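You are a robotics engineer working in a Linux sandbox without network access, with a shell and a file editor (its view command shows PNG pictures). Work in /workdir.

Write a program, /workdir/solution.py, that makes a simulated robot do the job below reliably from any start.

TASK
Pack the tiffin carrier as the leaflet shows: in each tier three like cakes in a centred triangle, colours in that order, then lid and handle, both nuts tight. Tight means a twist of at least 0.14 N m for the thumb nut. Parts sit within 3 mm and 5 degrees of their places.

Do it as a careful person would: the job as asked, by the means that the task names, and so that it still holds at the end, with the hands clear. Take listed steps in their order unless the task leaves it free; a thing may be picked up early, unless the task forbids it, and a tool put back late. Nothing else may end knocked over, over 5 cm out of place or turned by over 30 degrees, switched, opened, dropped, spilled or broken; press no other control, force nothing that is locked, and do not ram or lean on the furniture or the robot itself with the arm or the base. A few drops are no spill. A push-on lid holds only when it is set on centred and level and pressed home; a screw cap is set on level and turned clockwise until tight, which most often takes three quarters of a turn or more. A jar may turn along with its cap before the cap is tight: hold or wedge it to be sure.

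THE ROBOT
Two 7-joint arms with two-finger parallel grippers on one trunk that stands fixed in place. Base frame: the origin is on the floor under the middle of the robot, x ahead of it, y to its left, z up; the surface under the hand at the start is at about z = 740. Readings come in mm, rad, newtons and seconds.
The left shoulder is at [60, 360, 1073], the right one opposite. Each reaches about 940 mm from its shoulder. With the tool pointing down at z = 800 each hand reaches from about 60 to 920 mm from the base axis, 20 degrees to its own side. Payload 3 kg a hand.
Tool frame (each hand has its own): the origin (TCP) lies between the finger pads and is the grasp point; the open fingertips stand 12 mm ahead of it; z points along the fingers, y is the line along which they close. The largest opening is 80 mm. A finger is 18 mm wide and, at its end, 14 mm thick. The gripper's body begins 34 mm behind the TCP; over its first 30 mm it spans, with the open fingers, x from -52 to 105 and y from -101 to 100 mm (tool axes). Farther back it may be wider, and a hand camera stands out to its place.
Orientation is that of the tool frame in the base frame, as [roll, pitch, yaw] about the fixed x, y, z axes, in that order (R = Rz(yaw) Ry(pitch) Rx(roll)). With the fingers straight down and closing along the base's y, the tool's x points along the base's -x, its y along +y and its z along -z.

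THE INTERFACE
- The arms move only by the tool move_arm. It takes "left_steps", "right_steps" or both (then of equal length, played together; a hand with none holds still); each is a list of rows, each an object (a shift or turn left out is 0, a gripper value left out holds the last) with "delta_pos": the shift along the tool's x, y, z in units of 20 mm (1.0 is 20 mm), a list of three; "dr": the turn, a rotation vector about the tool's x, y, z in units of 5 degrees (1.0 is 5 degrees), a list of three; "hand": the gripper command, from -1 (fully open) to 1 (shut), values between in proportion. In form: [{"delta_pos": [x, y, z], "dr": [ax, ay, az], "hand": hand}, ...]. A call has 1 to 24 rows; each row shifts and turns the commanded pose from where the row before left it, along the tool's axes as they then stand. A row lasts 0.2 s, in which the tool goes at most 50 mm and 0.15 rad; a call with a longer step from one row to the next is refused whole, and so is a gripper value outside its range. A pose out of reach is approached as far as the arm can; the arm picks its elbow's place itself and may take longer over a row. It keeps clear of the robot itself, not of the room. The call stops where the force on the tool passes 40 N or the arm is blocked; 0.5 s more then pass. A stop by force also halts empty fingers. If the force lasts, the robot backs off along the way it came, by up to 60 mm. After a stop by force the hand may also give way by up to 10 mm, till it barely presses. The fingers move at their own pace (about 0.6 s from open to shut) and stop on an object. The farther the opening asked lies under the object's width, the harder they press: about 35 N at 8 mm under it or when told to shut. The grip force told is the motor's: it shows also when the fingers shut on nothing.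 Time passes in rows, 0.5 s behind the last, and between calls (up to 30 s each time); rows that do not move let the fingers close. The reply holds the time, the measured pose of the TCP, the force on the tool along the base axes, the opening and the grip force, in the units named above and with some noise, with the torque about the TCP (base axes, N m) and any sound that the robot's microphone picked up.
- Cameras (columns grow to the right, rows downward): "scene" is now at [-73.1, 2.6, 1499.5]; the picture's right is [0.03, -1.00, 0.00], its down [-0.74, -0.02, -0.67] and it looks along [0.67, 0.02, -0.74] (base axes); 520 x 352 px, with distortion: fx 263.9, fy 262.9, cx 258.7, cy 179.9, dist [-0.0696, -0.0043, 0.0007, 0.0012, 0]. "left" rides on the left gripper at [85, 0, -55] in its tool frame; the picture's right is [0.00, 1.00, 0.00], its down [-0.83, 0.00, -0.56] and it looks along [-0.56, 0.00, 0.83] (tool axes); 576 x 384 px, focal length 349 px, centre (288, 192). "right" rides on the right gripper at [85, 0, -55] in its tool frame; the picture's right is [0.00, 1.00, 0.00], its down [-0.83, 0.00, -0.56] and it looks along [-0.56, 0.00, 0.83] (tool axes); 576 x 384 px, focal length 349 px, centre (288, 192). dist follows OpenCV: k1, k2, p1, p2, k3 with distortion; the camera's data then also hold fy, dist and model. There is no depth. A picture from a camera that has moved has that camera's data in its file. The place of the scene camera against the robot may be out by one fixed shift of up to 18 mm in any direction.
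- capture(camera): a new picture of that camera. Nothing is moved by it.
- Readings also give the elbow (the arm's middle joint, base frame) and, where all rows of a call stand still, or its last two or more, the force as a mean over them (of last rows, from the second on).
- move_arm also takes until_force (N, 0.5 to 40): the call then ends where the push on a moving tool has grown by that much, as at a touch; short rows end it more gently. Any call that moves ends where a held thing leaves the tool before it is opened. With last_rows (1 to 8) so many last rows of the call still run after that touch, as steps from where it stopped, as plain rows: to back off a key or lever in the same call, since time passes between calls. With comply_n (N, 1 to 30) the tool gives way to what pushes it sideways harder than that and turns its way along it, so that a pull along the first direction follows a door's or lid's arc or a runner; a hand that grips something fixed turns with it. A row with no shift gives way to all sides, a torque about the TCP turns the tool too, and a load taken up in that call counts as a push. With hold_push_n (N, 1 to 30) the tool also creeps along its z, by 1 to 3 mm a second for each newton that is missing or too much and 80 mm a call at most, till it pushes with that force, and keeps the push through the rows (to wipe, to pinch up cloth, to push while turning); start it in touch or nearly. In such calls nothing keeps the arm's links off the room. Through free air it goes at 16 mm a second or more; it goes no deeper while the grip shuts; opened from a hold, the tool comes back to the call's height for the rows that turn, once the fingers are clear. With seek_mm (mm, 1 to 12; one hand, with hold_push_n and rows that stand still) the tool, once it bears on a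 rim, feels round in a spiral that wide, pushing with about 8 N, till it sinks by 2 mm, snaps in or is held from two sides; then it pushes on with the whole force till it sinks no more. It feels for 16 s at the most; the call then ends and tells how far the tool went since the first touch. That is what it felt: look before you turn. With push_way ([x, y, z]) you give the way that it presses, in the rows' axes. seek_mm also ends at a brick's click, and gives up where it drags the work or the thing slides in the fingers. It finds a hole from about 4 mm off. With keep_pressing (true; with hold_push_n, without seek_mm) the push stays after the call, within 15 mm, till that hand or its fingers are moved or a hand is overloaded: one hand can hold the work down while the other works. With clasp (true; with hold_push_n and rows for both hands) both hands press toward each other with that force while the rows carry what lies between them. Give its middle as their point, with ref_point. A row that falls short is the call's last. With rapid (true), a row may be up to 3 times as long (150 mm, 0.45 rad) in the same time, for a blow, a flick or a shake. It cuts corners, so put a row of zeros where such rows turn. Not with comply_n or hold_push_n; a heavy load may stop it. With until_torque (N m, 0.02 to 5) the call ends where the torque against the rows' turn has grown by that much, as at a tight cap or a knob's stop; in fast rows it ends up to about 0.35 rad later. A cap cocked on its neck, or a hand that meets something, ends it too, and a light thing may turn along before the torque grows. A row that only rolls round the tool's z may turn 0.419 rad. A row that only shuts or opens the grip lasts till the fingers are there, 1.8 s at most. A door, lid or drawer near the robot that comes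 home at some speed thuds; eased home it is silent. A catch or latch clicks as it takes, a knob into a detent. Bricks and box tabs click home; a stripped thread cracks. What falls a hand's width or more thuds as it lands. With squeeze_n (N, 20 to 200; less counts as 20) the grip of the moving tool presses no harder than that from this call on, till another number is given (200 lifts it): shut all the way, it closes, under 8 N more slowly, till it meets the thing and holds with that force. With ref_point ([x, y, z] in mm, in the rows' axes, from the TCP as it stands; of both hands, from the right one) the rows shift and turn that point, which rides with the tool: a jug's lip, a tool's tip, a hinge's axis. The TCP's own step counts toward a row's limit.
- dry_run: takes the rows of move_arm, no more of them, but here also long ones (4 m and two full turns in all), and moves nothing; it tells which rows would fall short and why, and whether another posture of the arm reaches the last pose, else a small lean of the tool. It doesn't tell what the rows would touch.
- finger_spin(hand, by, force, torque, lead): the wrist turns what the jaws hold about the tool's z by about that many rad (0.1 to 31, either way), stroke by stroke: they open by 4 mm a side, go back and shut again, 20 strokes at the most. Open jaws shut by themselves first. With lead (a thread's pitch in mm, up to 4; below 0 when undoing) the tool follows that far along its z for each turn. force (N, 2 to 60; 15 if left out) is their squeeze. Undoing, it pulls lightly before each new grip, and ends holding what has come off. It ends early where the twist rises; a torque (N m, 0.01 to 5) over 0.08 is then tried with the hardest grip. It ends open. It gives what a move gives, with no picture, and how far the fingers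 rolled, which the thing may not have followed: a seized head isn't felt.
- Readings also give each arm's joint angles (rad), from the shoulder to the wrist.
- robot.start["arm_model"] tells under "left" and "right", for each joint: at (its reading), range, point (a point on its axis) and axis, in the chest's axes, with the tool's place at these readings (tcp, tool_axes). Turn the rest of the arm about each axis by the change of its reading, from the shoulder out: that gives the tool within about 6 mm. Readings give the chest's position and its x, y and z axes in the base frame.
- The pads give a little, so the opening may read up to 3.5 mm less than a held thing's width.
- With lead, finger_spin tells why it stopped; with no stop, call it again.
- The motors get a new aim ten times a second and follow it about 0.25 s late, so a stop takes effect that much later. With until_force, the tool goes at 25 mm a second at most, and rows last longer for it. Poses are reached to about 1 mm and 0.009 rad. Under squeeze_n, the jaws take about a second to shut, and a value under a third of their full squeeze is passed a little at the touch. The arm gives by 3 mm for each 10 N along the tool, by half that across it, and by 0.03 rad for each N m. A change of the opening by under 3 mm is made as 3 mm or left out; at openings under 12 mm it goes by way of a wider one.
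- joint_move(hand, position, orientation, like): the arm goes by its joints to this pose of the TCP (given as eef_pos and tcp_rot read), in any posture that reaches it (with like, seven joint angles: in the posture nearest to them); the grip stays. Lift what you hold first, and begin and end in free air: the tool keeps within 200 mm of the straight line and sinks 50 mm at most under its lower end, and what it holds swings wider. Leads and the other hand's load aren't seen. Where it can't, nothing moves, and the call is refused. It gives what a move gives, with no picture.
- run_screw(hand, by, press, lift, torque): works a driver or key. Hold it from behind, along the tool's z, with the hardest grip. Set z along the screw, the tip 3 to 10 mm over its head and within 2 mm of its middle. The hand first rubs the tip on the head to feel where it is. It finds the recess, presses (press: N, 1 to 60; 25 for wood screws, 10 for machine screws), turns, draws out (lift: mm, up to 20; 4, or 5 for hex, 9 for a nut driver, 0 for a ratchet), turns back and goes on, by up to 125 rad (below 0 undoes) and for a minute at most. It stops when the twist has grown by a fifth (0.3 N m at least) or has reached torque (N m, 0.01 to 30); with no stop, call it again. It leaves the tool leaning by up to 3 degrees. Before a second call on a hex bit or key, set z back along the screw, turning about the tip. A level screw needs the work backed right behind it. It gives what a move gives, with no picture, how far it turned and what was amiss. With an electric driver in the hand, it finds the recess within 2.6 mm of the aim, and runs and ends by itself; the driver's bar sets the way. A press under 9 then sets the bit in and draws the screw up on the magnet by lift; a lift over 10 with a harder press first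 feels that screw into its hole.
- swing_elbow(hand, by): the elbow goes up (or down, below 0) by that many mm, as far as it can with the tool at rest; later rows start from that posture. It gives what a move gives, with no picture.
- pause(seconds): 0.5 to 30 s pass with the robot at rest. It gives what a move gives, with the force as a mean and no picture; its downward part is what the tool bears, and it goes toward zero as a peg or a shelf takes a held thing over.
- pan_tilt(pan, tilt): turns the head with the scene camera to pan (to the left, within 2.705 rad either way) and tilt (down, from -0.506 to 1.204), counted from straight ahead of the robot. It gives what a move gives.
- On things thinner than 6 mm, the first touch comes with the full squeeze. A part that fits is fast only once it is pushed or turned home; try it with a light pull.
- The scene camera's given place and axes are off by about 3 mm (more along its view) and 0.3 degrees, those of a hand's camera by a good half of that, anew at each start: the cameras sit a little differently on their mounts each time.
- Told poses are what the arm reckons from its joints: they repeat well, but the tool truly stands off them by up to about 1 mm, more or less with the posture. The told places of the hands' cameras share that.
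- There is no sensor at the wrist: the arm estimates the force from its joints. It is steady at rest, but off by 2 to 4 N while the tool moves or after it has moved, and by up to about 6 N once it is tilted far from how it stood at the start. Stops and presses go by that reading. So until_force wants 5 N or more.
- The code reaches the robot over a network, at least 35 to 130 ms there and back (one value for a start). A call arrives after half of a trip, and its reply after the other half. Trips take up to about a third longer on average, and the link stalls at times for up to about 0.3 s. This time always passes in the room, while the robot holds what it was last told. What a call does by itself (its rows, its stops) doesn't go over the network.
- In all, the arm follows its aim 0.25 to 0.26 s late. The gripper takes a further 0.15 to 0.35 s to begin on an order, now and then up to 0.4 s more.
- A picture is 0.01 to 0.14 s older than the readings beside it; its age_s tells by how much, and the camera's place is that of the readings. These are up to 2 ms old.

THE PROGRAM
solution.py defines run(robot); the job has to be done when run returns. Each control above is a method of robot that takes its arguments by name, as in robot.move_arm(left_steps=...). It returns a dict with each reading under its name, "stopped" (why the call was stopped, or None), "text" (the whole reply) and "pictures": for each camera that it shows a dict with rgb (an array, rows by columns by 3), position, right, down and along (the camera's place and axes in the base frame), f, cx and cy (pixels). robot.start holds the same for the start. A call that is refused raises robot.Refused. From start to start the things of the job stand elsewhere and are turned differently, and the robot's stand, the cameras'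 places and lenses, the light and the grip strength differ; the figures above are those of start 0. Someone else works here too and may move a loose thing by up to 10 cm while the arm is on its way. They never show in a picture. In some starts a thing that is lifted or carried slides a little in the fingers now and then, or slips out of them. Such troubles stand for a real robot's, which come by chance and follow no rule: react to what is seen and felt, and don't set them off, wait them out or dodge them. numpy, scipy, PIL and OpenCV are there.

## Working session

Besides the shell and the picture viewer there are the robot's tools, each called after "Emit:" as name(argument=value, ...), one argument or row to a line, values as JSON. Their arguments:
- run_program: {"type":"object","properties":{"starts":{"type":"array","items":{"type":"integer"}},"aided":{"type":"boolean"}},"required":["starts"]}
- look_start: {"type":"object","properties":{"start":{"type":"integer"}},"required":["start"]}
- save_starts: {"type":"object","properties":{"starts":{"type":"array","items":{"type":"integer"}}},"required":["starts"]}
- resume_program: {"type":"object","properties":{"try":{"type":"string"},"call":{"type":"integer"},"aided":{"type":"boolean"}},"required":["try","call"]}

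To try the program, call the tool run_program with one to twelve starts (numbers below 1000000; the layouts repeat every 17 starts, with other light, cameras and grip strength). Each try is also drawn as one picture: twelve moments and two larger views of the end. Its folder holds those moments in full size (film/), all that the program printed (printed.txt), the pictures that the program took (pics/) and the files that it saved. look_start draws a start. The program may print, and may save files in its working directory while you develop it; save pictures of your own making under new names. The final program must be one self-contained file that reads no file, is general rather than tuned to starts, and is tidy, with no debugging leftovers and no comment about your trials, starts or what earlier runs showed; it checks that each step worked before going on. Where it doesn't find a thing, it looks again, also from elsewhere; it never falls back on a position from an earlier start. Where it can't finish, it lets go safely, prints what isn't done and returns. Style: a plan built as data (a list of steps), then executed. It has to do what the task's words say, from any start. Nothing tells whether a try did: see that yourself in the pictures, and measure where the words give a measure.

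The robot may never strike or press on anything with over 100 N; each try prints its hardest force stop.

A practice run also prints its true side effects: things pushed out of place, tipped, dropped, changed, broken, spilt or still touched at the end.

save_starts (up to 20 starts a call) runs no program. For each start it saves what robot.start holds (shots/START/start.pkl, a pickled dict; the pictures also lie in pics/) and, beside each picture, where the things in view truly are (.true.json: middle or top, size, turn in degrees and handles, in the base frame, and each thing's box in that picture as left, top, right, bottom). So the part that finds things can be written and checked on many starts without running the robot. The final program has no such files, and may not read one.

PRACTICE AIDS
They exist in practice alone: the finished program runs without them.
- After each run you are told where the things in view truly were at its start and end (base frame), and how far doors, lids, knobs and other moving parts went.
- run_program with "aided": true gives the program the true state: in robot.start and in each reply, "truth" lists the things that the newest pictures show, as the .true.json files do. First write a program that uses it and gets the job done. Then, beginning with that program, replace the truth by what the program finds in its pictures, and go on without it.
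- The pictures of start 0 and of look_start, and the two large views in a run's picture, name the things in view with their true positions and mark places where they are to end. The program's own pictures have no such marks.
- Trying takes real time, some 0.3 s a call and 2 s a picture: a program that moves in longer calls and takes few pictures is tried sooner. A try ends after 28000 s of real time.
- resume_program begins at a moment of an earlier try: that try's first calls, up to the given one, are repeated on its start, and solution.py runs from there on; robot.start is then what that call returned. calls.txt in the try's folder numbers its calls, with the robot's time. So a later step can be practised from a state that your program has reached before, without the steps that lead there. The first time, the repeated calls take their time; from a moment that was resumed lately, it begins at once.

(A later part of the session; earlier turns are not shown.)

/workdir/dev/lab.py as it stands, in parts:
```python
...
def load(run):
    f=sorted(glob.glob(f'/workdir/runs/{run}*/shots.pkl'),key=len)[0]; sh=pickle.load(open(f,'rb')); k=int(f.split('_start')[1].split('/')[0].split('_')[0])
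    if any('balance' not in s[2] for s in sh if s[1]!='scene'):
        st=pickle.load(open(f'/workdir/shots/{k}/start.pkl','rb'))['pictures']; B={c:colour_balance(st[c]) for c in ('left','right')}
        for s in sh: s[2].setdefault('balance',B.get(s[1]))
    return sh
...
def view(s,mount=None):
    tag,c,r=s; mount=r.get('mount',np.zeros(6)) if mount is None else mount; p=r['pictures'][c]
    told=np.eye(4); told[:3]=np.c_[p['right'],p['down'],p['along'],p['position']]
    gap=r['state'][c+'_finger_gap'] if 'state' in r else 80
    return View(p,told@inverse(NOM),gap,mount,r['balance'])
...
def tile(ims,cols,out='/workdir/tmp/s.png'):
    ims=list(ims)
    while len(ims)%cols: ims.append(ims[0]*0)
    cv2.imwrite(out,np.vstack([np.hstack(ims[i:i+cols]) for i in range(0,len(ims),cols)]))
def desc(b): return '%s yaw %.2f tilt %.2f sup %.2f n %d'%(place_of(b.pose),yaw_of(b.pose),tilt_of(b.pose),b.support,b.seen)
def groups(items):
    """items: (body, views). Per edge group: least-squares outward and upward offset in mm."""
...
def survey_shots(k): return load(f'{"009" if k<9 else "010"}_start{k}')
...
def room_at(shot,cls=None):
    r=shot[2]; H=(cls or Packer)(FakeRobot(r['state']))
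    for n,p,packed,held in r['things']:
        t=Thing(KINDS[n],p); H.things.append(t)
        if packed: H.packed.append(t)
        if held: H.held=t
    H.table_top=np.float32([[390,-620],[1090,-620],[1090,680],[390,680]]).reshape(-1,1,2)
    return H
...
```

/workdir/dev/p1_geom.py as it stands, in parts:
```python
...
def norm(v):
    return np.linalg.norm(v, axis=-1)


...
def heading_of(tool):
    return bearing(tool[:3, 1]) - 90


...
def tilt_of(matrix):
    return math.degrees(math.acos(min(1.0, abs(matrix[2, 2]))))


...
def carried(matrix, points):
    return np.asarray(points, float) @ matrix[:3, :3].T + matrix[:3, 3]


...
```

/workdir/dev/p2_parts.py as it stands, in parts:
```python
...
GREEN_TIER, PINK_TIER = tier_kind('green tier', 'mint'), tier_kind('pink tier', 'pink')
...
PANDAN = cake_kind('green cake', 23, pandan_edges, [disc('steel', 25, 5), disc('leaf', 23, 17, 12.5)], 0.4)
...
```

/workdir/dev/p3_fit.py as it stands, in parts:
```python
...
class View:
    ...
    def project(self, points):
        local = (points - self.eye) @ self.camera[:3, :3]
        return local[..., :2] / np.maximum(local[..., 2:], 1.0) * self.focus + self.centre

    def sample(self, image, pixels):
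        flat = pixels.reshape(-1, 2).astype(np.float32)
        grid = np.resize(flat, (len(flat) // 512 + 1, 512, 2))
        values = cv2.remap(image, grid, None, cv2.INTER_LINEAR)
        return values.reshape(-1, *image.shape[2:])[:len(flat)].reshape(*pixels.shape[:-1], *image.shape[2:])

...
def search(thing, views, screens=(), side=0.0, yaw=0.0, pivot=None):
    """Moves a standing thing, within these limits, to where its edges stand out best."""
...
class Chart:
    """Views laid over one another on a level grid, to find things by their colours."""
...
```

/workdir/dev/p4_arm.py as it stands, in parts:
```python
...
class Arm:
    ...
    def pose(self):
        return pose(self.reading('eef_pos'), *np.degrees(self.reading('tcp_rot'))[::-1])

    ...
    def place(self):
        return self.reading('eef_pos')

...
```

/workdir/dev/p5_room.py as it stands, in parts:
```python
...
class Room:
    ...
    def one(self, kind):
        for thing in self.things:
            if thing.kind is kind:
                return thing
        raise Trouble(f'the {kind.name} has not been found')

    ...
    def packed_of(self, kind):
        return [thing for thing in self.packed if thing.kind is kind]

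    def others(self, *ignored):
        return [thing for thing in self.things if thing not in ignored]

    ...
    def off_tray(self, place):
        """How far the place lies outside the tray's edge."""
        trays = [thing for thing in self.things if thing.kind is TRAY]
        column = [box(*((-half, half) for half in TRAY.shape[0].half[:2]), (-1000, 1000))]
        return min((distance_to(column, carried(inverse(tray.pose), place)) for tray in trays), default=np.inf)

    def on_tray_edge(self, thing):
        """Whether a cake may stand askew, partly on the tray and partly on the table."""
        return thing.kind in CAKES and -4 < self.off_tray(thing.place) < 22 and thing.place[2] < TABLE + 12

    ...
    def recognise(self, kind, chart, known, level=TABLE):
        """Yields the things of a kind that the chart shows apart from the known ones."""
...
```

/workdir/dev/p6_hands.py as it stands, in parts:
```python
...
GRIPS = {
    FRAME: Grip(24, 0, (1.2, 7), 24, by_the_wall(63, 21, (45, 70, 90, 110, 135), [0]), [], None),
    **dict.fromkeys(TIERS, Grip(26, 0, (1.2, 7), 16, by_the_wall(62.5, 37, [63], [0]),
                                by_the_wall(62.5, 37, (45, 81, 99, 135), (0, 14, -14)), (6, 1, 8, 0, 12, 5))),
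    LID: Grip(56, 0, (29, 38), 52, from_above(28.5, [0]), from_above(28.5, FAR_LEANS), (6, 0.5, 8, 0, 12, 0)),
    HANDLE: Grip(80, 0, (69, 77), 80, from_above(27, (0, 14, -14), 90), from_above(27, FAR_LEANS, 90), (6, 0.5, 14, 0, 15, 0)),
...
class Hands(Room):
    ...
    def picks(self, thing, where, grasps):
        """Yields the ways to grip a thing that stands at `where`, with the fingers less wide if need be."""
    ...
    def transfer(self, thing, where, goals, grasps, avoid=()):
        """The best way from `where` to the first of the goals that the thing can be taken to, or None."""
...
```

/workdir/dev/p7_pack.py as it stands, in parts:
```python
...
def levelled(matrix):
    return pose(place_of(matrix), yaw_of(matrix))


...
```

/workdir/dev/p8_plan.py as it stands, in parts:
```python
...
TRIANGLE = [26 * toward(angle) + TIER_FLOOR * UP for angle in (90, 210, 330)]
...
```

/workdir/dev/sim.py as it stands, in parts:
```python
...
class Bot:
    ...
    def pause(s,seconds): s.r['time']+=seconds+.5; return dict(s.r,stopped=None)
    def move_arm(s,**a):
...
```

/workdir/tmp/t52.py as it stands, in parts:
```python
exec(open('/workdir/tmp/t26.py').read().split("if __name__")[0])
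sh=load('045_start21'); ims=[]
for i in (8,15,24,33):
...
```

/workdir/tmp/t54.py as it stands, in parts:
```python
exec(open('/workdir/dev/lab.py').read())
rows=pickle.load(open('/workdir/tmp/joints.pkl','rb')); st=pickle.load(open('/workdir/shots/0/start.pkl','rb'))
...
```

View /workdir/tmp/s.png

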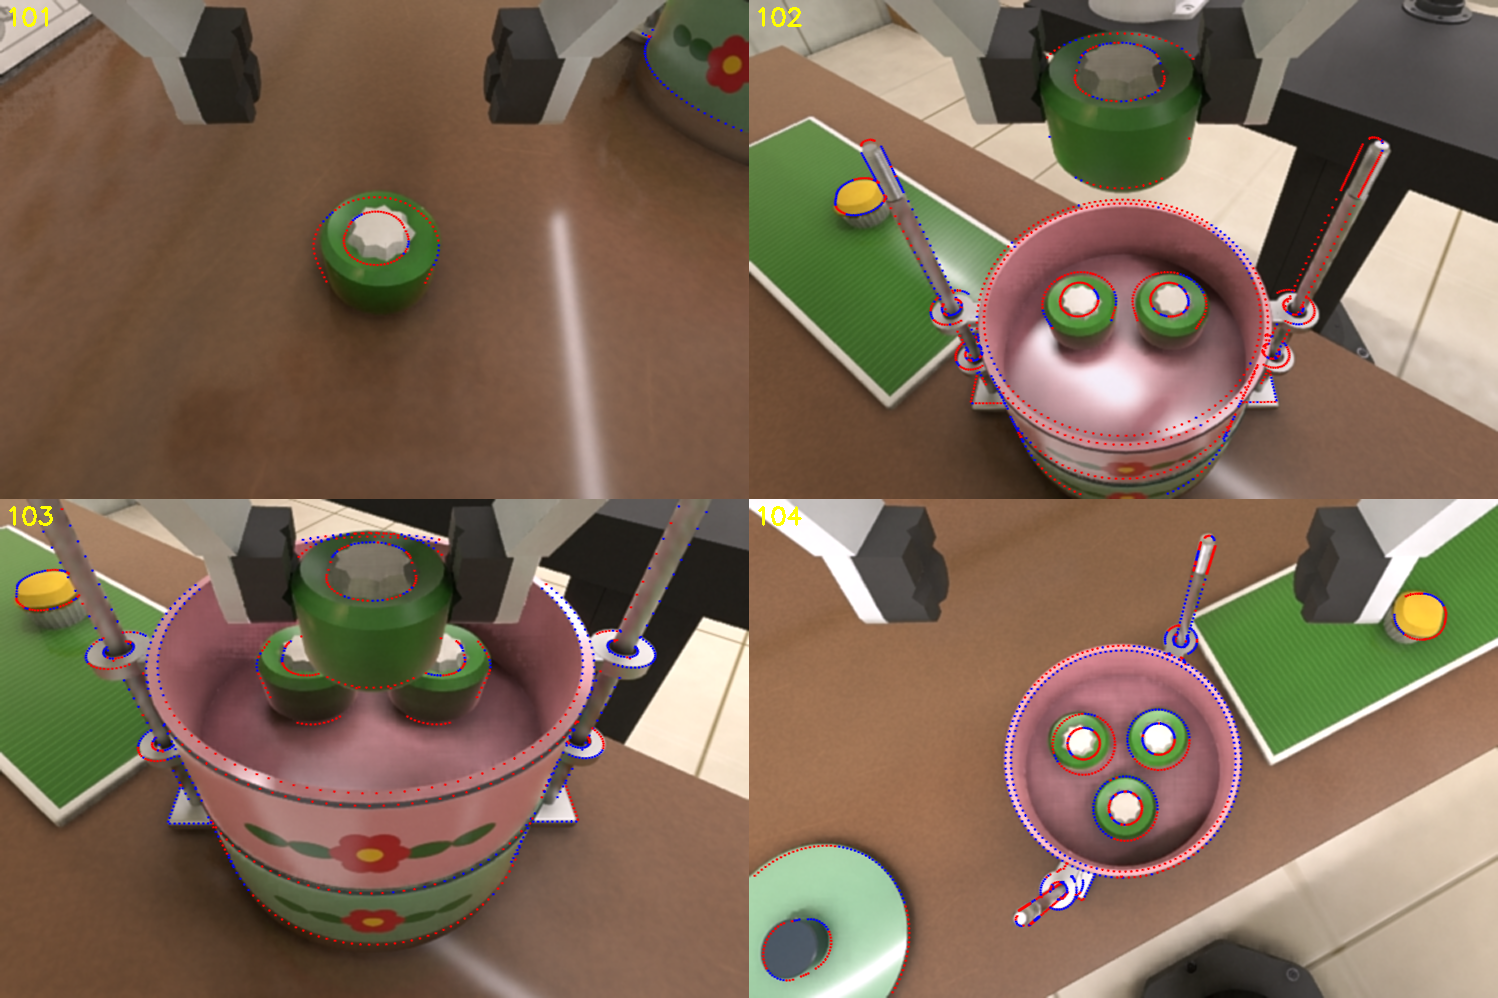

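```bash
cd /workdir && cat > tmp/t57.py <<'EOF'
exec(open('/workdir/dev/lab.py').read())
sh=load('045_start21'); H=room_at(sh[106]); tier=H.one(PINK_TIER); cake=min(H.packed_of(PANDAN),key=lambda t:norm(t.place[:2]-(574,2)))
def rep():
    print(cake.place,[(p.arm.side,round(p.cost),p.gap,round(heading_of(p.tool)),round(tilt_of(p.tool))) for p in H.picks(cake,cake.pose,GRIPS[PANDAN].fine)])
    print(H.transfer(cake,cake.pose,[levelled(tier.pose)@pose(TRIANGLE[0])],GRIPS[PANDAN].fine) is not None, H.on_tray_edge(cake),H.off_tray(cake.place))
rep()
v=view(sh[106]); chart=Chart([v],cake.place-230,cake.place+230); found=list(H.recognise(PANDAN,chart,H.others(cake),cake.place[2])); print([desc(f) for f in found])
cake.pose=min(found,key=lambda o:norm(o.place-cake.place)).pose; rep()
EOF
python3 tmp/t57.py; for r in runs/04[0-5]*; do echo $r $(grep -A1 "fill.*cake" $r/notes.txt 2>/dev/null | grep "\], \[.*\], \[" | sort -u | head -3 | tr -d ' '); done
```

```text
[574.41   2.7  798.61] [('left', 55, 41, -143, 7), ('left', 57, 41, 37, 7), ('right', 65, 41, -143, 7), ('right', 54, 41, 37, 7)]
True False 120.70076752849843
['[574.03   2.12 797.79] yaw 0.00 tilt 0.01 sup 0.84 n 101']
[574.03   2.12 797.79] []
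False False 120.12202171297167
runs/040_start3
runs/041_start3
runs/042_start3
runs/043_start3
runs/044_start19 [[-22.4,-12.8,7.8],[22.1,-13.0,7.8],[-0.6,26.3,7.8]] [[21.9,-12.7,8.1],[-23.1,-13.5,8.1],[-0.7,24.6,8.1]] [[21.9,-13.0,8.1],[-23.4,-13.0,8.1],[-1.0,26.4,8.1]]
runs/044_start22 [[-21.2,-14.0,8.2],[22.0,-12.3,8.2],[0.6,25.6,8.2]] [[-23.2,-13.0,8.2],[22.1,-12.9,8.2],[0.3,26.4,8.2]] [[21.9,-12.7,8.1],[-22.2,-12.3,8.1],[1.0,25.3,8.1]]
runs/044_start24
runs/044_start29 [[-22.1,-12.2,8.1],[23.6,-13.2,8.1],[0.5,24.9,8.1]] [[-22.4,-12.9,8.1],[23.1,-12.0,8.1],[-0.1,26.8,8.1]] [[-23.0,-12.8,8.0],[22.4,-12.3,8.0],[0.2,25.5,8.0]]
runs/045_start20
runs/045_start21 [[-23.4,-12.9,8.0],[21.9,-12.6,8.0],[0.6,24.8,8.0]] [[21.8,-12.9,7.8],[-23.6,-12.8,7.8],[0.0,28.6,7.8]] [[21.8,-13.0,7.9],[-23.5,-13.0,7.9],[-0.1,28.5,7.9]]
runs/045_start41 [[-22.8,-13.1,8.1],[22.1,-13.5,8.1],[0.1,26.7,8.1]] [[-23.5,-14.0,7.9],[21.8,-12.9,7.9],[-0.4,25.2,7.9]] [[-23.6,-13.5,7.9],[21.3,-12.3,7.9],[-0.2,25.6,7.9]]
runs/045_start46 [[-22.1,-12.7,8.1],[22.9,-13.0,8.1],[0.6,26.9,8.1]] [[-22.1,-13.4,8.0],[22.9,-13.0,8.0],[0.4,26.2,8.0]]
```

View /workdir/tmp/leaf2.png

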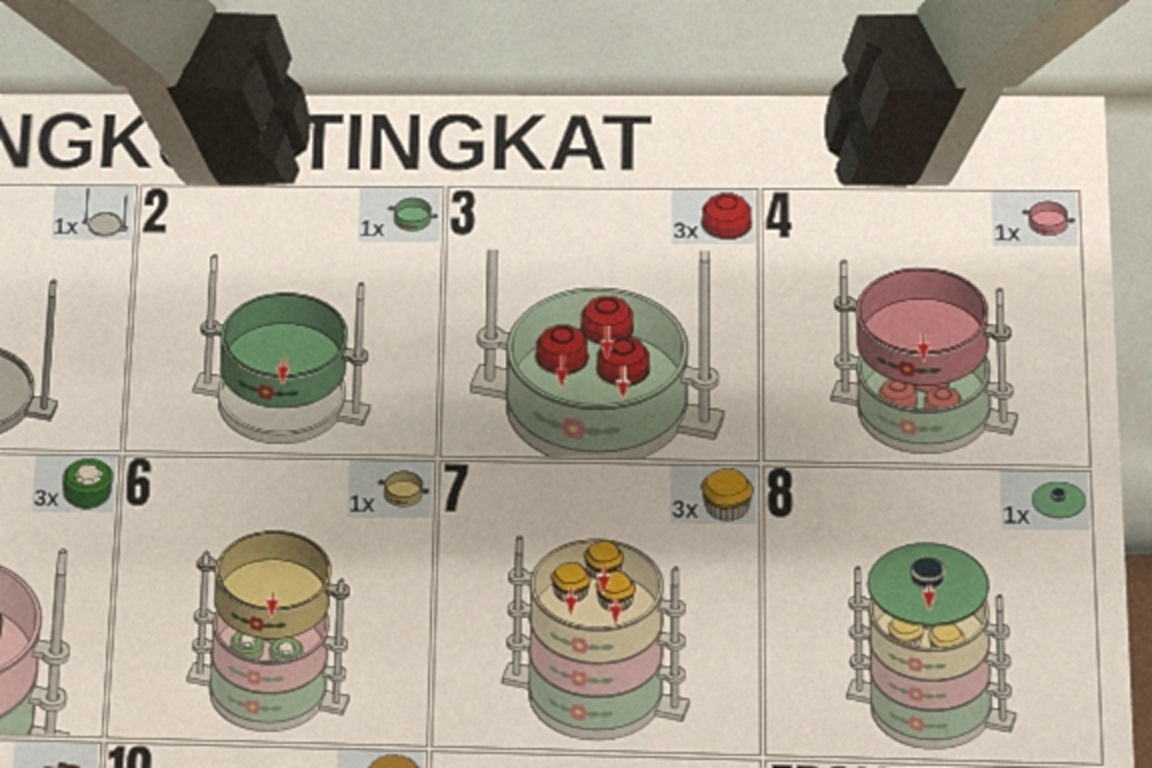

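```bash
cd /workdir && cat > tmp/t58.py <<'EOF'
exec(open('/workdir/dev/lab.py').read())
ims=[]
for k in range(17):
    things,top,state=pickle.load(open(f'/workdir/tmp/layout{k}.pkl','rb')); L=[p for n,p in things if n=='leaflet'][0]
    sh=[s for s in survey_shots(k) if s[1]!='scene']; y,z=np.meshgrid(np.linspace(215,-215,320),np.linspace(270,0,220)); P=carried(L,np.stack([0.577*z+4,y,z],-1))
    best=None; acc=np.zeros((220,320,3)); w=np.zeros((220,320))
    for s in sh:
        v=view(s); uv=v.project(P); ok=(v.sample(v.open,uv)>0)&(w==0)
        if ok.mean()>.1: acc[ok]=v.sample(v.rgb,uv)[ok]; w[ok]=1
    ims.append(np.clip(acc[...,::-1],0,255).astype(np.uint8))
tile(ims,5)
EOF
python3 tmp/t58.py
```

```text
(no output)
```

View /workdir/tmp/s.png

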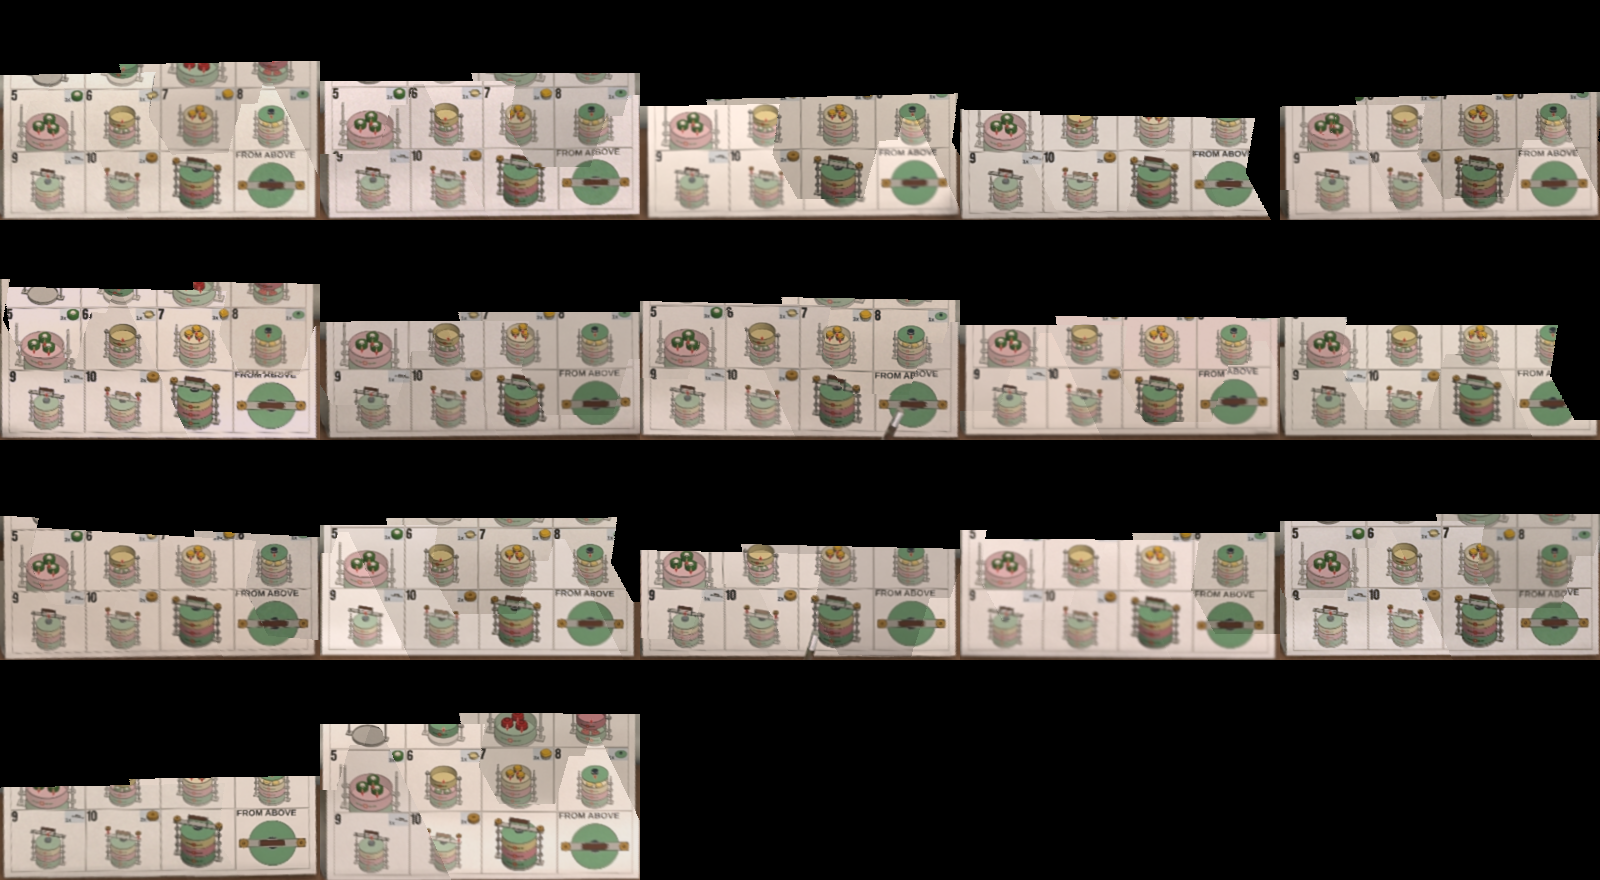

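```bash
cd /workdir && python3 - <<'EOF'
import re,glob,numpy as np
held=[];empty=[];hi=[]
for f in sorted(glob.glob('runs/04[45]*/log.txt')):
    L=open(f).read().split('\n')
    for i,l in enumerate(L):
        m=re.search(r'gap ([\d.]+) grip ([\d.]+)',l)
        if not m: continue
        g,F=map(float,m.groups())
        if 27<g<33.5 and F<20 and 'spin' not in l and '[33.0]' not in l:
            held.append(F)
            if F>4: hi.append((f,i))
        elif g>40 and F<10: empty.append(F)
held=np.array(held); empty=np.array(empty)
print(len(held),np.percentile(held,[0,1,5,25,50,75,95,99,100]),len(empty),np.percentile(empty,[50,95,99,99.9,100]))
print(len(hi))
for f,i in hi[:5]:
    L=open(f).read().split('\n'); print(f)
    for l in L[i-1:i+3]: print('   ',re.sub(r'->.*gap',' gap',l.split('<')[0])[:200])
EOF
```

```text
852 [ 0.     0.     0.1    1.4    2.     2.5    5.    12.498 15.1  ] 2100 [0.1    0.2    0.2    0.2901 0.3   ]
57
runs/044_start19/log.txt
    [46] 412.0 r move_arm n2 [35.2]   gap 35.5 grip 0.0  
    [46] 413.4 r move_arm n2 [32.8]   gap 28.5 grip 11.9 stopped in row 2 (right hand): the held thing left the tool; the commanded pose is now the measured one 
    [46] 414.6 r pause n0  {'seconds': 0.6}  gap 33.3 grip 1.2 
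    [46] 415.7 r pause n0  {'seconds': 0.6}  gap 33.3 grip 1.0 
runs/045_start21/log.txt
    [99] 908.7 l pause n0  {'seconds': 0.6}  gap 35.3 grip 0.7  
    [99] 909.9 l move_arm n2 [32.8]   gap 27.2 grip 14.7 stopped in row 2 (left hand): the held thing left the tool; the commanded pose is now the measured one 
    [99] 911.0 l pause n0  {'seconds': 0.6}  gap 33.3 grip 1.7  
    [99] 912.2 l pause n0  {'seconds': 0.6}  gap 33.1 grip 0.2  
runs/045_start41/log.txt
    [30] 219.1 r move_arm n2 [35.2]   gap 35.1 grip 1.0  
    [30] 220.2 r move_arm n2 [32.8]   gap 27.4 grip 13.3 stopped in row 2 (right hand): the held thing left the tool; the commanded pose is now the measured one 
    [30] 221.3 r pause n0  {'seconds': 0.6}  gap 33.0 grip 8.0 
    [30] 222.4 r pause n0  {'seconds': 0.6}  gap 32.9 grip 0.0 
runs/045_start41/log.txt
    [30] 220.2 r move_arm n2 [32.8]   gap 27.4 grip 13.3 stopped in row 2 (right hand): the held thing left the tool; the commanded pose is now the measured one 
    [30] 221.3 r pause n0  {'seconds': 0.6}  gap 33.0 grip 8.0 
    [30] 222.4 r pause n0  {'seconds': 0.6}  gap 32.9 grip 0.0 
    [30] 223.6 r pause n0  {'seconds': 0.6}  gap 28.4 grip 15.1 
runs/045_start41/log.txt
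    [30] 222.4 r pause n0  {'seconds': 0.6}  gap 32.9 grip 0.0 
    [30] 223.6 r pause n0  {'seconds': 0.6}  gap 28.4 grip 15.1 
    [30] 224.8 r pause n0  {'seconds': 0.6}  gap 32.9 grip 1.6 
    [30] 225.9 r pause n0  {'seconds': 0.6}  gap 32.8 grip 1.1 
```

```bash
cd /workdir && python3 - <<'EOF'
import re,glob,numpy as np
seqs=[]
for f in sorted(glob.glob('runs/04[45]*/log.txt')):
    L=open(f).read().split('\n')
    for i,l in enumerate(L):
        if '[35.2]' in l and '[39.8]' not in L[i-1]:
            s=[]
            for m in L[i:i+25]:
                if 'pause' not in m and not re.search(r'n2 \[3',m): s.append('| '+' '.join(re.search(r'grip ([\d.]+)',x).group(1) for x in L[i+len(s):i+len(s)+4])); break
                g=re.search(r'gap ([\d.]+) grip ([\d.]+)',m); c=re.search(r'n2 (\[[\d.]+\])',m)
                s.append((c.group(1) if c else '')+'%s/%s'%g.groups()+('!' if 'held thing' in m else ''))
            seqs.append(f[7:17]+l.split()[2]+' '+' '.join(s))
print('\n'.join(seqs))
EOF
```

```text
4_start19/r [35.2]35.2/0.6! 35.2/0.9 [32.8]33.3/2.3 33.3/2.2 | 2.0 2.0 1.9 2.5
4_start19/r [35.2]35.2/0.6 [32.8]33.0/2.0 33.0/1.6 | 1.9 1.8 2.1 2.0
4_start19/r [35.2]35.5/0.0 [32.8]28.5/11.9! 33.3/1.2 33.3/1.0 33.3/0.9 [39.8]39.4/0.0 [35.2]35.2/0.4 [32.3]32.3/1.6! 32.3/2.4 32.3/2.2 | 2.0 2.0 2.1 2.2
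4_start19/r [35.2]35.2/0.5 [32.8]33.0/1.6 33.0/1.7 | 1.5 1.1 1.6 1.7
4_start19/r [35.2]35.5/0.7 [32.8]33.3/2.3 33.3/1.8 | 2.2 2.3 2.1 2.1
4_start19/r [35.2]35.2/0.4 [32.8]33.3/2.1 33.3/2.1 | 2.1 2.0 2.3 1.8
4_start19/r [35.2]35.2/0.4 [32.8]33.3/2.0 33.0/1.5 | 2.0 1.7 2.0 1.5
4_start19/r [35.2]35.5/0.4 [32.8]33.3/1.9 33.3/2.2 | 1.6 2.1 2.0 2.8
4_start19/r [35.2]35.2/0.6 [32.8]33.3/1.6 33.0/1.3 | 1.9 2.7 2.2 2.3
4_start19/r [35.2]35.2/0.8 [32.8]33.3/2.2 33.0/2.4 | 2.0 2.5 1.7 2.1
4_start22/l [35.2]35.3/1.1 [32.8]33.2/2.1 33.2/2.5 | 1.8 2.2 1.4 1.8
4_start22/r [35.2]35.3/0.2 [32.8]33.2/2.6 33.2/2.4 | 1.8 2.3 2.0 2.0
4_start22/l [35.2]35.3/1.4 [32.8]33.4/2.4 33.2/1.9 | 2.9 2.2 2.0 2.4
4_start22/r [35.2]35.3/0.9 [32.8]33.2/2.4 33.1/1.9 | 2.2 2.2 2.2 2.0
4_start22/r [35.2]35.3/0.8 [32.8]33.2/2.5 33.2/2.2 | 2.2 1.8 1.8 2.0
4_start22/r [35.2]35.4/0.4 [32.8]33.2/2.1 33.2/2.4 | 1.7 1.8 2.4 1.9
4_start22/l [35.2]35.3/1.0 [32.8]33.2/2.4 33.2/2.2 | 2.1 1.3 2.5 2.5
4_start22/r [35.2]35.3/0.5 [32.8]33.2/2.4 33.2/2.5 | 1.9 1.9 1.9 2.0
4_start22/r [35.2]35.4/0.1 [32.8]33.2/2.8 33.2/2.3 | 2.7 2.5 2.4 2.3
4_start22/l [35.2]35.2/0.8 [32.8]33.0/2.3 33.0/2.0 | 2.3 1.9 1.8 2.3
4_start29/r [35.2]35.2/0.9 [32.8]33.0/2.7 33.0/2.5 | 2.6 2.3 2.7 2.8
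4_start29/r [35.2]35.2/0.8! 35.2/1.0 [32.8]33.3/3.3 33.3/2.7 | 3.0 3.2 3.1 2.9
4_start29/r [35.2]35.5/1.6 [32.8]33.6/3.7 33.6/3.4 | 3.6 3.1 3.5 3.7
4_start29/r [35.2]35.5/0.0 [32.8]32.6/4.0! 32.6/3.6 32.6/3.2 | 3.8 3.2 3.2 3.5
4_start29/r [35.2]35.2/1.0! 35.2/1.4 [32.8]33.0/2.9 33.0/2.6 | 2.8 2.6 2.8 2.9
4_start29/r [35.2]35.2/1.2! 35.2/0.9 [32.8]33.0/2.7 33.3/2.9 | 2.4 2.5 2.9 2.5
4_start29/r [35.2]35.2/1.0 [32.8]33.0/2.5 33.0/2.5 | 2.4 2.1 2.7 2.6
4_start29/r [35.2]35.2/0.7! 35.2/0.8 [32.8]33.0/2.7 33.0/2.1 | 2.1 2.8 2.6 2.5
4_start29/r [35.2]35.2/0.3 [32.8]32.6/2.4! 32.6/2.0 32.6/2.4 | 2.0 2.1 2.3 2.1
4_start29/r [35.2]35.2/1.1! 35.2/0.7 [32.8]33.0/3.3 33.0/2.6 | 3.2 2.6 2.8 3.0
5_start20/l [35.2]35.1/0.2 [32.8]32.7/2.1! 32.7/2.3 32.7/2.6 | 1.8 2.3 2.5 2.7
5_start21/l [35.2]35.3/1.0 [32.8]32.8/0.1! 33.1/1.1 33.1/1.4 | 1.3 0.8 1.1 1.7
5_start21/l [35.2]35.1/0.1 [32.8]33.1/1.2 33.1/0.1 [39.8]40.1/0.0 [35.2]35.1/0.1 [32.3]32.6/1.6 32.6/1.9 | 1.3 1.7 1.4 1.3
5_start21/r [35.2]35.6/0.1 [32.8]33.1/1.9 33.1/1.2 | 0.9 1.9 1.3 1.6
5_start21/r [35.2]35.5/0.8 [32.8]32.8/0.4! 32.9/1.2 32.9/1.2 | 1.3 1.5 1.2 1.2
5_start21/r [35.2]34.7/0.0 [32.8]32.2/1.9! 32.2/1.3 32.2/1.6 | 1.7 1.4 1.7 1.3
5_start21/r [35.2]33.3/1.5 [32.8]33.5/0.9 32.8/1.6 32.8/1.2 | 1.0 1.5 1.1 1.1
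5_start21/r [35.2]34.9/0.4 [32.8]32.6/2.6! 32.6/2.5 32.6/2.7 | 2.8 2.4 2.8 2.5
5_start21/l [35.2]35.3/1.0! 35.3/0.7 [32.8]27.2/14.7! 33.3/1.7 33.1/0.2 31.7/29.5 32.9/1.5 32.9/0.8 [39.8]40.0/0.0 [35.2]34.9/0.3 [32.3]31.7/2.6! 31.7/2.1 31.7/2.3 | 1.6 2.4 2.4 2.2
5_start21/l [35.2]35.6/0.1 [32.8]32.8/1.2! 32.8/0.5 32.8/1.2 | 0.8 1.0 0.8 0.8
5_start41/r [35.2]35.1/1.0 [32.8]27.4/13.3! 33.0/8.0 32.9/0.0 28.4/15.1 32.9/1.6 32.8/1.1 | 0.8 0.8 0.9 1.1
5_start41/r [35.2]35.1/1.4! 35.1/0.8 [32.8]27.9/13.8! 33.2/1.5 33.2/1.0 33.2/1.5 | 1.3 1.2 1.7 1.4
5_start41/r [35.2]35.1/1.0 [32.8]27.4/13.5! 33.0/1.7 33.0/1.5 33.0/1.5 | 1.5 1.4 2.1 1.9
5_start41/r [35.2]35.3/1.1! 35.3/0.5 [32.8]32.3/3.4! 32.5/3.2 32.5/3.3 | 3.5 3.8 3.3 4.1
5_start41/r [35.2]35.3/0.9! 35.3/0.3 [32.8]32.3/3.0! 32.5/3.4 32.5/3.8 | 3.4 3.7 3.2 2.9
5_start41/r [35.2]35.3/1.3 [32.8]32.5/3.7! 32.5/3.2 32.5/3.6 | 3.0 3.2 3.6 4.2
5_start41/r [35.2]35.1/0.7 [32.8]28.0/14.7! 32.8/6.9 42.7/0.0 33.0/1.5 33.0/1.0 33.0/1.1 | 1.5 0.8 1.0 1.3
5_start41/r [35.2]35.6/0.2 [32.8]27.6/13.1! 32.8/0.5 33.0/1.4 33.0/1.2 | 1.8 1.5 1.5 1.4
5_start41/r [35.2]35.1/1.0 [32.8]31.1/5.5! 30.9/5.0 30.9/5.1 30.9/5.3 30.9/5.3 30.9/5.3 30.9/5.0 30.9/4.9 30.9/5.6 30.9/4.6 30.9/5.2 30.9/5.0 30.9/4.6 30.9/5.0 30.9/4.8 30.9/5.3 30.9/5.0 30.9/5.1 30.9/5.0 30.9/4.8 30.9/5.3 | 4.6 4.7 5.4 5.0
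5_start41/r [35.2]35.1/0.5 [32.8]27.7/13.6! 32.8/0.9 33.0/0.8 33.2/0.7 [39.8]40.2/0.0 [35.2]35.3/0.7 [32.3]31.4/3.2! 31.4/3.2 31.4/2.7 | 3.4 3.7 3.1 3.0
5_start41/r [35.2]35.1/0.2 [32.8]27.3/12.3! 32.6/6.4 33.3/0.1 27.4/12.6 32.9/1.4 32.9/2.2 32.9/1.5 | 1.7 1.4 1.5 1.4
5_start46/r [35.2]35.5/1.4 [32.8]32.9/0.0! 33.1/22.1 33.2/1.8 | 1.4 1.4 1.7 1.8
5_start46/r [35.2]35.3/0.9 [32.8]33.1/1.6! 33.2/2.2 33.2/1.7 | 1.7 2.2 1.8 1.9
5_start46/r [35.2]35.3/0.5 [32.8]28.7/12.2! 33.2/1.7 33.2/1.1 33.2/1.7 | 0.8 1.8 1.1 1.9
5_start46/r [35.2]35.1/0.6 [32.8]33.1/1.8 32.9/1.8 | 1.7 1.9 1.5 1.3
5_start46/r [35.2]35.3/1.5 [32.8]28.3/12.1! 33.2/1.3 33.2/1.7 33.2/1.6 | 1.3 1.1 1.5 1.4
5_start46/r [35.2]35.3/1.0 [32.8]28.3/11.6! 33.2/1.9 33.2/1.6 33.2/1.7 | 1.8 1.5 1.4 1.7
5_start46/r [35.2]35.3/0.4 [32.8]28.3/11.8! 32.7/0.3 33.1/0.9 33.1/1.3 | 1.1 1.6 1.6 2.2
5_start46/l [35.2]35.3/0.8 [32.8]28.3/12.4! 33.2/1.6 33.2/1.5 33.2/1.4 | 2.0 1.6 1.6 1.8
5_start46/r [35.2]35.3/0.5 [32.8]32.7/0.9! 33.2/2.3 33.2/1.3 33.2/2.1 | 1.9 2.0 1.5 2.0
5_start46/l [35.2]35.3/0.2 [32.8]28.3/12.0! 33.1/1.2 33.1/1.2 33.1/0.6 [39.8]40.1/0.0 [35.2]35.1/0.4 [32.3]27.7/11.3! 32.9/6.5 32.9/0.1 32.5/1.1 | 1.1 1.0 0.5 1.2
```

```bash
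cd /workdir && ls runs | tr '\n' ' '; grep -l "gap 3[0-5]\.[0-9] grip" runs/0[0-3]*/printed.txt | tr '\n' ' '; for f in $(grep -l "gap 3[0-5]\.[0-9] grip" runs/0[0-2]*/printed.txt | head -3); do echo; echo $f; grep "gap [2-4][0-9]\.[0-9] grip" $f | sed 's/\[.*\] gap/ gap/' | cut -c1-130 | head -24; done
```

```text
002_start1 003_start0 004_start16 005_start16 006_start12 007_start12 008_start0 009_start0 009_start1 009_start2 009_start3 009_start4 009_start5 009_start6 009_start7 009_start8 010_start10 010_start11 010_start12 010_start13 010_start14 010_start15 010_start16 010_start9 011_start0 012_start0 013_start0 014_start0 015_start0 016_start0 017_start0 018_start0 019_start0 020_start0 020_start17 021_start0 022_start0 023_start0 023_start17 024_start17 024_start18 025_start0 026_start0 027_start17 027_start18 028_start0 028_start1 029_start0 029_start1 030_start3 030_start4 031_start3 032_start3 032_start4 033_start3 034_start3 035_start3 036_start3 037_start3 038_start3 039_start3 040_start3 041_start3 042_start3 043_start3 044_start19 044_start22 044_start24 044_start29 045_start20 045_start21 045_start41 045_start46 runs/005_start16/printed.txt runs/014_start0/printed.txt runs/016_start0/printed.txt 
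runs/005_start16/printed.txt
right grip 41 got  gap 41.1 grip 0.0 t 147.8  {'stops so far': '1, the hardest at 42 N'}
right grip 35 got  gap 35.6 grip 1.0 t 149.3  {'stops so far': '1, the hardest at 42 N'}
right go  gap 35.6 grip 0.8 t 150.8  {'stops so far': '1, the hardest at 42 N'}
right go  gap 35.4 grip 1.3 t 152.2  {'stops so far': '1, the hardest at 42 N'}
right grip 41 got  gap 41.1 grip 0.0 t 176.3  {'stops so far': '1, the hardest at 42 N'}
right grip 33 got  gap 33.8 grip 2.3 t 177.8  {'stops so far': '1, the hardest at 42 N'}
right go  gap 33.8 grip 1.6 t 179.3  {'stops so far': '1, the hardest at 42 N'}
right go  gap 33.8 grip 1.7 t 180.7  {'stops so far': '1, the hardest at 42 N'}
right grip 50 got  gap 49.7 grip 0.1 t 182.3  {'stops so far': '1, the hardest at 42 N'}
right go  gap 49.7 grip 0.0 t 183.8  {'stops so far': '1, the hardest at 42 N'}
right grip 41 got  gap 40.8 grip 0.0 t 205.6  {'stops so far': '1, the hardest at 42 N'}
right grip 34 got  gap 34.3 grip 2.1 t 207.0  {'stops so far': '1, the hardest at 42 N'}
right go  gap 34.3 grip 1.2 t 208.4  {'stops so far': '1, the hardest at 42 N'}
right go  gap 34.3 grip 1.6 t 209.8  {'stops so far': '1, the hardest at 42 N'}

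runs/014_start0/printed.txt
[21] 114s l under gap 25.8 grip 0.0 Fz 0.2 green tier [694.38 310.84 739.65] in hand [  0.6  -61.28  86.43] tilt 0.1 sup 0.98/670
[25] 175s l taken gap 33.3 grip 2.8 Fz 2.5 red cake [ 413.6  -214.35  740.  ] in hand [-1.01 -0.14 18.9 ] tilt 0.0 sup 1.00/134
[26] 184s l sight gap 33.3 grip 3.2 Fz 1.6 red cake [668.97 100.67 931.9 ] in hand [-1.01 -0.14 18.9 ] tilt 0.3 sup 1.00/134
[27] 186s l sight gap 33.3 grip 3.3 Fz 1.4 red cake [668.41 100.5  807.56] in hand [-1.73  0.69 20.54] tilt 0.1 sup 1.00/134

runs/016_start0/printed.txt
r red cake  gap 32.6 grip 2.4 t 35.7 
r green cake  gap 33.3 grip 3.2 t 78.4 
l yellow cake  gap 32.6 grip 1.9 t 125.0 
r thumb nut  gap 25.8 grip 34.4 t 174.4 
l lid  gap 34.7 grip 35.1 t 224.5 
```

```bash
cd /workdir && grep -n " 217\.\| 218\.\| 219\.\| 216\." runs/045_start41/calls.txt; cat > solution.py <<'EOF'
def run(robot):
    def hand(gap): return {'hand': 1 - gap / 40}
    def s(r): return '%.2f:%.1f/%.1f%s' % (r['time'] - t0, r['right_finger_gap'], r['right_grip_force'], '!' if r.get('stopped') else '')
    r = robot.dry_run(right_steps=[{}]); print(sorted(r))
    r = robot.pause(seconds=0.5)
    fast = (lambda: robot.dry_run(right_steps=[{}])) if 'right_finger_gap' in robot.dry_run(right_steps=[{}]) else (lambda: robot.capture(camera='right'))
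    for pre in (None, 37.5, 35.2):
        for k in range(3):
            r = robot.move_arm(right_steps=[hand(44), {}])
            if pre: r = robot.move_arm(right_steps=[hand(pre), {}])
            r = robot.pause(seconds=0.5)
            t0 = r['time']; out = [s(r)]
            r = robot.move_arm(right_steps=[dict(hand(32.8), delta_pos=[0, 0, 0.001])]); out.append(s(r))
            for _ in range(10):
                r = fast(); out.append(s(r))
            r = robot.pause(seconds=1); out.append(s(r))
            print(pre, ' '.join(out))
    robot.move_arm(right_steps=[hand(44), {}])
    robot.move_arm(right_steps=[{'delta_pos': [0, 0, -1]}] * 4)
EOF
```

```text
110:110 217.8 s move_arm
111:111 219.1 s move_arm
```

Emit:
resume_program(
  try="045_start41",
  call=110,
)

```text
start 41: the program crashed; ended at 222 s after 7 calls; force stops 0; side effects: tingkat red1 is still touched; picture: runs/046_start41/film.png
truly, at the start (base frame, mm): tiffin frame middle [708.0, 16.0, 830.0], turned -5.0 degrees; tiffin tier middle [683.0, 197.0, 763.0], turned -177.0 degrees; ang ku cake middle [529.0, -157.0, 757.0], turned 79.0 degrees; ang ku cake middle [723.0, -341.0, 751.0], turned 35.0 degrees; ang ku cake middle [417.0, -227.0, 751.0], turned 75.0 degrees; tiffin tier middle [756.0, -192.0, 763.0], turned 175.0 degrees; pandan cup cake middle [431.0, -337.0, 751.0], turned -153.0 degrees; pandan cup cake middle [443.0, -39.0, 751.0], turned -3.0 degrees; pandan cup cake middle [496.0, -307.0, 757.0], turned -69.0 degrees; tiffin tier middle [569.0, 528.0, 763.0], turned -27.0 degrees; apam cake middle [582.0, -262.0, 759.0], turned -163.0 degrees; apam cake middle [676.0, -418.0, 753.0], turned 179.0 degrees; apam cake middle [498.0, -399.0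, 759.0], turned -59.0 degrees; tiffin lid middle [482.0, 315.0, 755.0], turned -171.0 degrees; tiffin handle middle [491.0, 105.0, 762.0], turned 92.0 degrees; thumb nut middle [784.0, 300.0, 747.0], turned 82.0 degrees
truly, at the end (base frame, mm): tiffin frame middle [662.0, 15.0, 830.0], turned -5.0 degrees; tiffin tier middle [663.0, 15.0, 771.0], turned 175.0 degrees; ang ku cake middle [529.0, -157.0, 757.0], turned 79.0 degrees; ang ku cake middle [724.0, -342.0, 751.0], turned 35.0 degrees; ang ku cake middle [417.0, -227.0, 751.0], turned 75.0 degrees; tiffin tier middle [756.0, -192.0, 763.0], turned 175.0 degrees; pandan cup cake middle [431.0, -337.0, 751.0], turned -153.0 degrees; pandan cup cake middle [443.0, -39.0, 751.0], turned -3.0 degrees; pandan cup cake middle [496.0, -307.0, 757.0], turned -69.0 degrees; tiffin tier middle [569.0, 528.0, 763.0], turned -27.0 degrees; apam cake middle [582.0, -262.0, 759.0], turned -163.0 degrees; apam cake middle [676.0, -418.0, 753.0], turned 179.0 degrees; apam cake middle [498.0, -399.0, 759.0], turned -59.0 degrees; tiffin lid middle [482.0, 315.0, 755.0], turned -171.0 degrees; tiffin handle middle [491.0, 105.0, 762.0], turned 92.0 degrees; thumb nut middle [784.0, 300.0, 747.0], turned 82.0 degrees
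['every row is in reach', 'pictures', 'stopped', 'text']
Traceback (most recent call last):
  File "solution.py", line 15, in run
    r = fast(); out.append(s(r))
                           ~^^^
  File "solution.py", line 3, in s
    def s(r): return '%.2f:%.1f/%.1f%s' % (r['time'] - t0, r['right_finger_gap'], r['right_grip_force'], '!' if r.get('stopped') else '')
                                           ~^^^^^^^^
KeyError: 'time'
```

```bash
cd /workdir && cat > solution.py <<'EOF'
import pickle
def run(robot):
    def hand(gap): return {'hand': 1 - gap / 40}
    def s(r): return '%.2f:%.1f/%.1f%s' % (r['time'] - t0, r['right_finger_gap'], r['right_grip_force'], '!' if r.get('stopped') else '')
    log = []
    for pre in (35.2, None, 38):
        for k in range(3):
            r = robot.move_arm(right_steps=[hand(44), {}])
            if pre: r = robot.move_arm(right_steps=[hand(pre), {}])
            t0 = r['time']; out = [s(r)]
            r = robot.move_arm(right_steps=[dict(hand(32.8), delta_pos=[0, 0, 0.001])]); out.append(s(r))
            log.append([robot.capture(camera='right')['pictures']['right']['rgb'][290:380] for _ in range(12)])
            r = robot.pause(seconds=0.5); out.append(s(r))
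            print(pre, ' '.join(out))
    robot.move_arm(right_steps=[hand(44), {}])
    robot.move_arm(right_steps=[{'delta_pos': [0, 0, -1]}] * 4)
    pickle.dump(log, open('k.pkl', 'wb'))
EOF
```

```text
(no output)
```

Emit:
resume_program(
  try="045_start41",
  call=110,
)

```text
start 41: the program ran to its end; ended at 267 s after 143 calls; force stops 0; side effects: none; picture: runs/047_start41/film.png
truly, at the start (base frame, mm): tiffin frame middle [708.0, 16.0, 830.0], turned -5.0 degrees; tiffin tier middle [683.0, 197.0, 763.0], turned -177.0 degrees; ang ku cake middle [529.0, -157.0, 757.0], turned 79.0 degrees; ang ku cake middle [723.0, -341.0, 751.0], turned 35.0 degrees; ang ku cake middle [417.0, -227.0, 751.0], turned 75.0 degrees; tiffin tier middle [756.0, -192.0, 763.0], turned 175.0 degrees; pandan cup cake middle [431.0, -337.0, 751.0], turned -153.0 degrees; pandan cup cake middle [443.0, -39.0, 751.0], turned -3.0 degrees; pandan cup cake middle [496.0, -307.0, 757.0], turned -69.0 degrees; tiffin tier middle [569.0, 528.0, 763.0], turned -27.0 degrees; apam cake middle [582.0, -262.0, 759.0], turned -163.0 degrees; apam cake middle [676.0, -418.0, 753.0], turned 179.0 degrees; apam cake middle [498.0, -399.0, 759.0], turned -59.0 degrees; tiffin lid middle [482.0, 315.0, 755.0], turned -171.0 degrees; tiffin handle middle [491.0, 105.0, 762.0], turned 92.0 degrees; thumb nut middle [784.0, 300.0, 747.0], turned 82.0 degrees
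truly, at the end (base frame, mm): tiffin frame middle [662.0, 15.0, 830.0], turned -5.0 degrees; tiffin tier middle [663.0, 15.0, 771.0], turned 175.0 degrees; ang ku cake middle [529.0, -157.0, 757.0], turned 79.0 degrees; ang ku cake middle [723.0, -342.0, 751.0], turned 35.0 degrees; ang ku cake middle [417.0, -227.0, 751.0], turned 75.0 degrees; tiffin tier middle [756.0, -192.0, 763.0], turned 175.0 degrees; pandan cup cake middle [431.0, -337.0, 751.0], turned -153.0 degrees; pandan cup cake middle [443.0, -39.0, 751.0], turned -3.0 degrees; pandan cup cake middle [496.0, -307.0, 757.0], turned -69.0 degrees; tiffin tier middle [569.0, 528.0, 763.0], turned -27.0 degrees; apam cake middle [582.0, -262.0, 759.0], turned -163.0 degrees; apam cake middle [676.0, -418.0, 753.0], turned 179.0 degrees; apam cake middle [498.0, -399.0, 759.0], turned -59.0 degrees; tiffin lid middle [482.0, 315.0, 755.0], turned -171.0 degrees; tiffin handle middle [491.0, 105.0, 762.0], turned 92.0 degrees; thumb nut middle [784.0, 300.0, 747.0], turned 82.0 degrees
35.2 0.00:35.1/0.5 1.10:27.4/12.6! 2.80:28.3/15.8
35.2 0.00:35.6/0.0 1.30:32.8/1.0 3.10:32.8/1.0
35.2 0.00:34.9/0.1 1.20:32.2/1.1 2.90:32.2/1.5
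None 0.00:44.2/0.0 1.40:31.4/1.6 3.10:31.4/2.1
None 0.00:44.4/0.1 1.10:32.8/1.0 3.00:32.8/1.2
None 0.00:43.8/0.1 1.80:31.4/1.8 3.70:31.4/2.6
38 0.00:38.4/0.0 1.20:32.8/1.5! 3.00:32.8/1.2
38 0.00:37.7/0.1 1.10:33.0/0.7 2.90:33.0/1.4
38 0.00:38.1/0.0 1.40:31.6/2.8 3.10:31.4/1.8
```

```bash
cd /workdir && python3 - <<'EOF'
import pickle,numpy as np,cv2
L=pickle.load(open('runs/047_start41/k.pkl','rb'))
ims=[np.vstack([cv2.resize(f[20:50,170:410,::-1],None,fx=1.4,fy=1.4) for f in t]+[np.zeros((8,336,3),np.uint8)]) for t in L]; ims.append(ims[0]*0)
cv2.imwrite('tmp/s.png',np.vstack([np.hstack(ims[:5]),np.hstack(ims[5:])]))
EOF
cat > solution.py <<'EOF'
def run(robot):
    def hand(gap): return {'hand': 1 - gap / 40}
    for g in (44, 24, 44):
        r = robot.move_arm(right_steps=[hand(g), {}]); r = robot.pause(seconds=2); print(g, r['right_finger_gap'], r['right_grip_force'])
    robot.move_arm(right_steps=[{'delta_pos': [0, 0, -1]}] * 4)
EOF
```

```text
(no output)
```

Emit:
resume_program(
  try="045_start41",
  call=110,
)

```text
start 41: the program ran to its end; ended at 231 s after 7 calls; force stops 0; side effects: tingkat red1 broken; picture: runs/048_start41/film.png
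truly, at the start (base frame, mm): tiffin frame middle [708.0, 16.0, 830.0], turned -5.0 degrees; tiffin tier middle [683.0, 197.0, 763.0], turned -177.0 degrees; ang ku cake middle [529.0, -157.0, 757.0], turned 79.0 degrees; ang ku cake middle [723.0, -341.0, 751.0], turned 35.0 degrees; ang ku cake middle [417.0, -227.0, 751.0], turned 75.0 degrees; tiffin tier middle [756.0, -192.0, 763.0], turned 175.0 degrees; pandan cup cake middle [431.0, -337.0, 751.0], turned -153.0 degrees; pandan cup cake middle [443.0, -39.0, 751.0], turned -3.0 degrees; pandan cup cake middle [496.0, -307.0, 757.0], turned -69.0 degrees; tiffin tier middle [569.0, 528.0, 763.0], turned -27.0 degrees; apam cake middle [582.0, -262.0, 759.0], turned -163.0 degrees; apam cake middle [676.0, -418.0, 753.0], turned 179.0 degrees; apam cake middle [498.0, -399.0, 759.0], turned -59.0 degrees; tiffin lid middle [482.0, 315.0, 755.0], turned -171.0 degrees; tiffin handle middle [491.0, 105.0, 762.0], turned 92.0 degrees; thumb nut middle [784.0, 300.0, 747.0], turned 82.0 degrees
truly, at the end (base frame, mm): tiffin frame middle [662.0, 15.0, 830.0], turned -5.0 degrees; tiffin tier middle [663.0, 15.0, 771.0], turned 175.0 degrees; ang ku cake middle [529.0, -157.0, 757.0], turned 79.0 degrees; ang ku cake middle [724.0, -341.0, 751.0], turned 35.0 degrees; ang ku cake middle [417.0, -227.0, 751.0], turned 75.0 degrees; tiffin tier middle [756.0, -192.0, 763.0], turned 175.0 degrees; pandan cup cake middle [431.0, -337.0, 751.0], turned -153.0 degrees; pandan cup cake middle [443.0, -39.0, 751.0], turned -3.0 degrees; pandan cup cake middle [496.0, -307.0, 757.0], turned -69.0 degrees; tiffin tier middle [569.0, 528.0, 763.0], turned -27.0 degrees; apam cake middle [582.0, -262.0, 759.0],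 turned -163.0 degrees; apam cake middle [676.0, -418.0, 753.0], turned 179.0 degrees; apam cake middle [498.0, -399.0, 759.0], turned -59.0 degrees; tiffin lid middle [482.0, 315.0, 755.0], turned -171.0 degrees; tiffin handle middle [491.0, 105.0, 762.0], turned 92.0 degrees; thumb nut middle [784.0, 300.0, 747.0], turned 82.0 degrees
44 44.0 0.0
24 25.8 9.7
44 43.7 0.0
```

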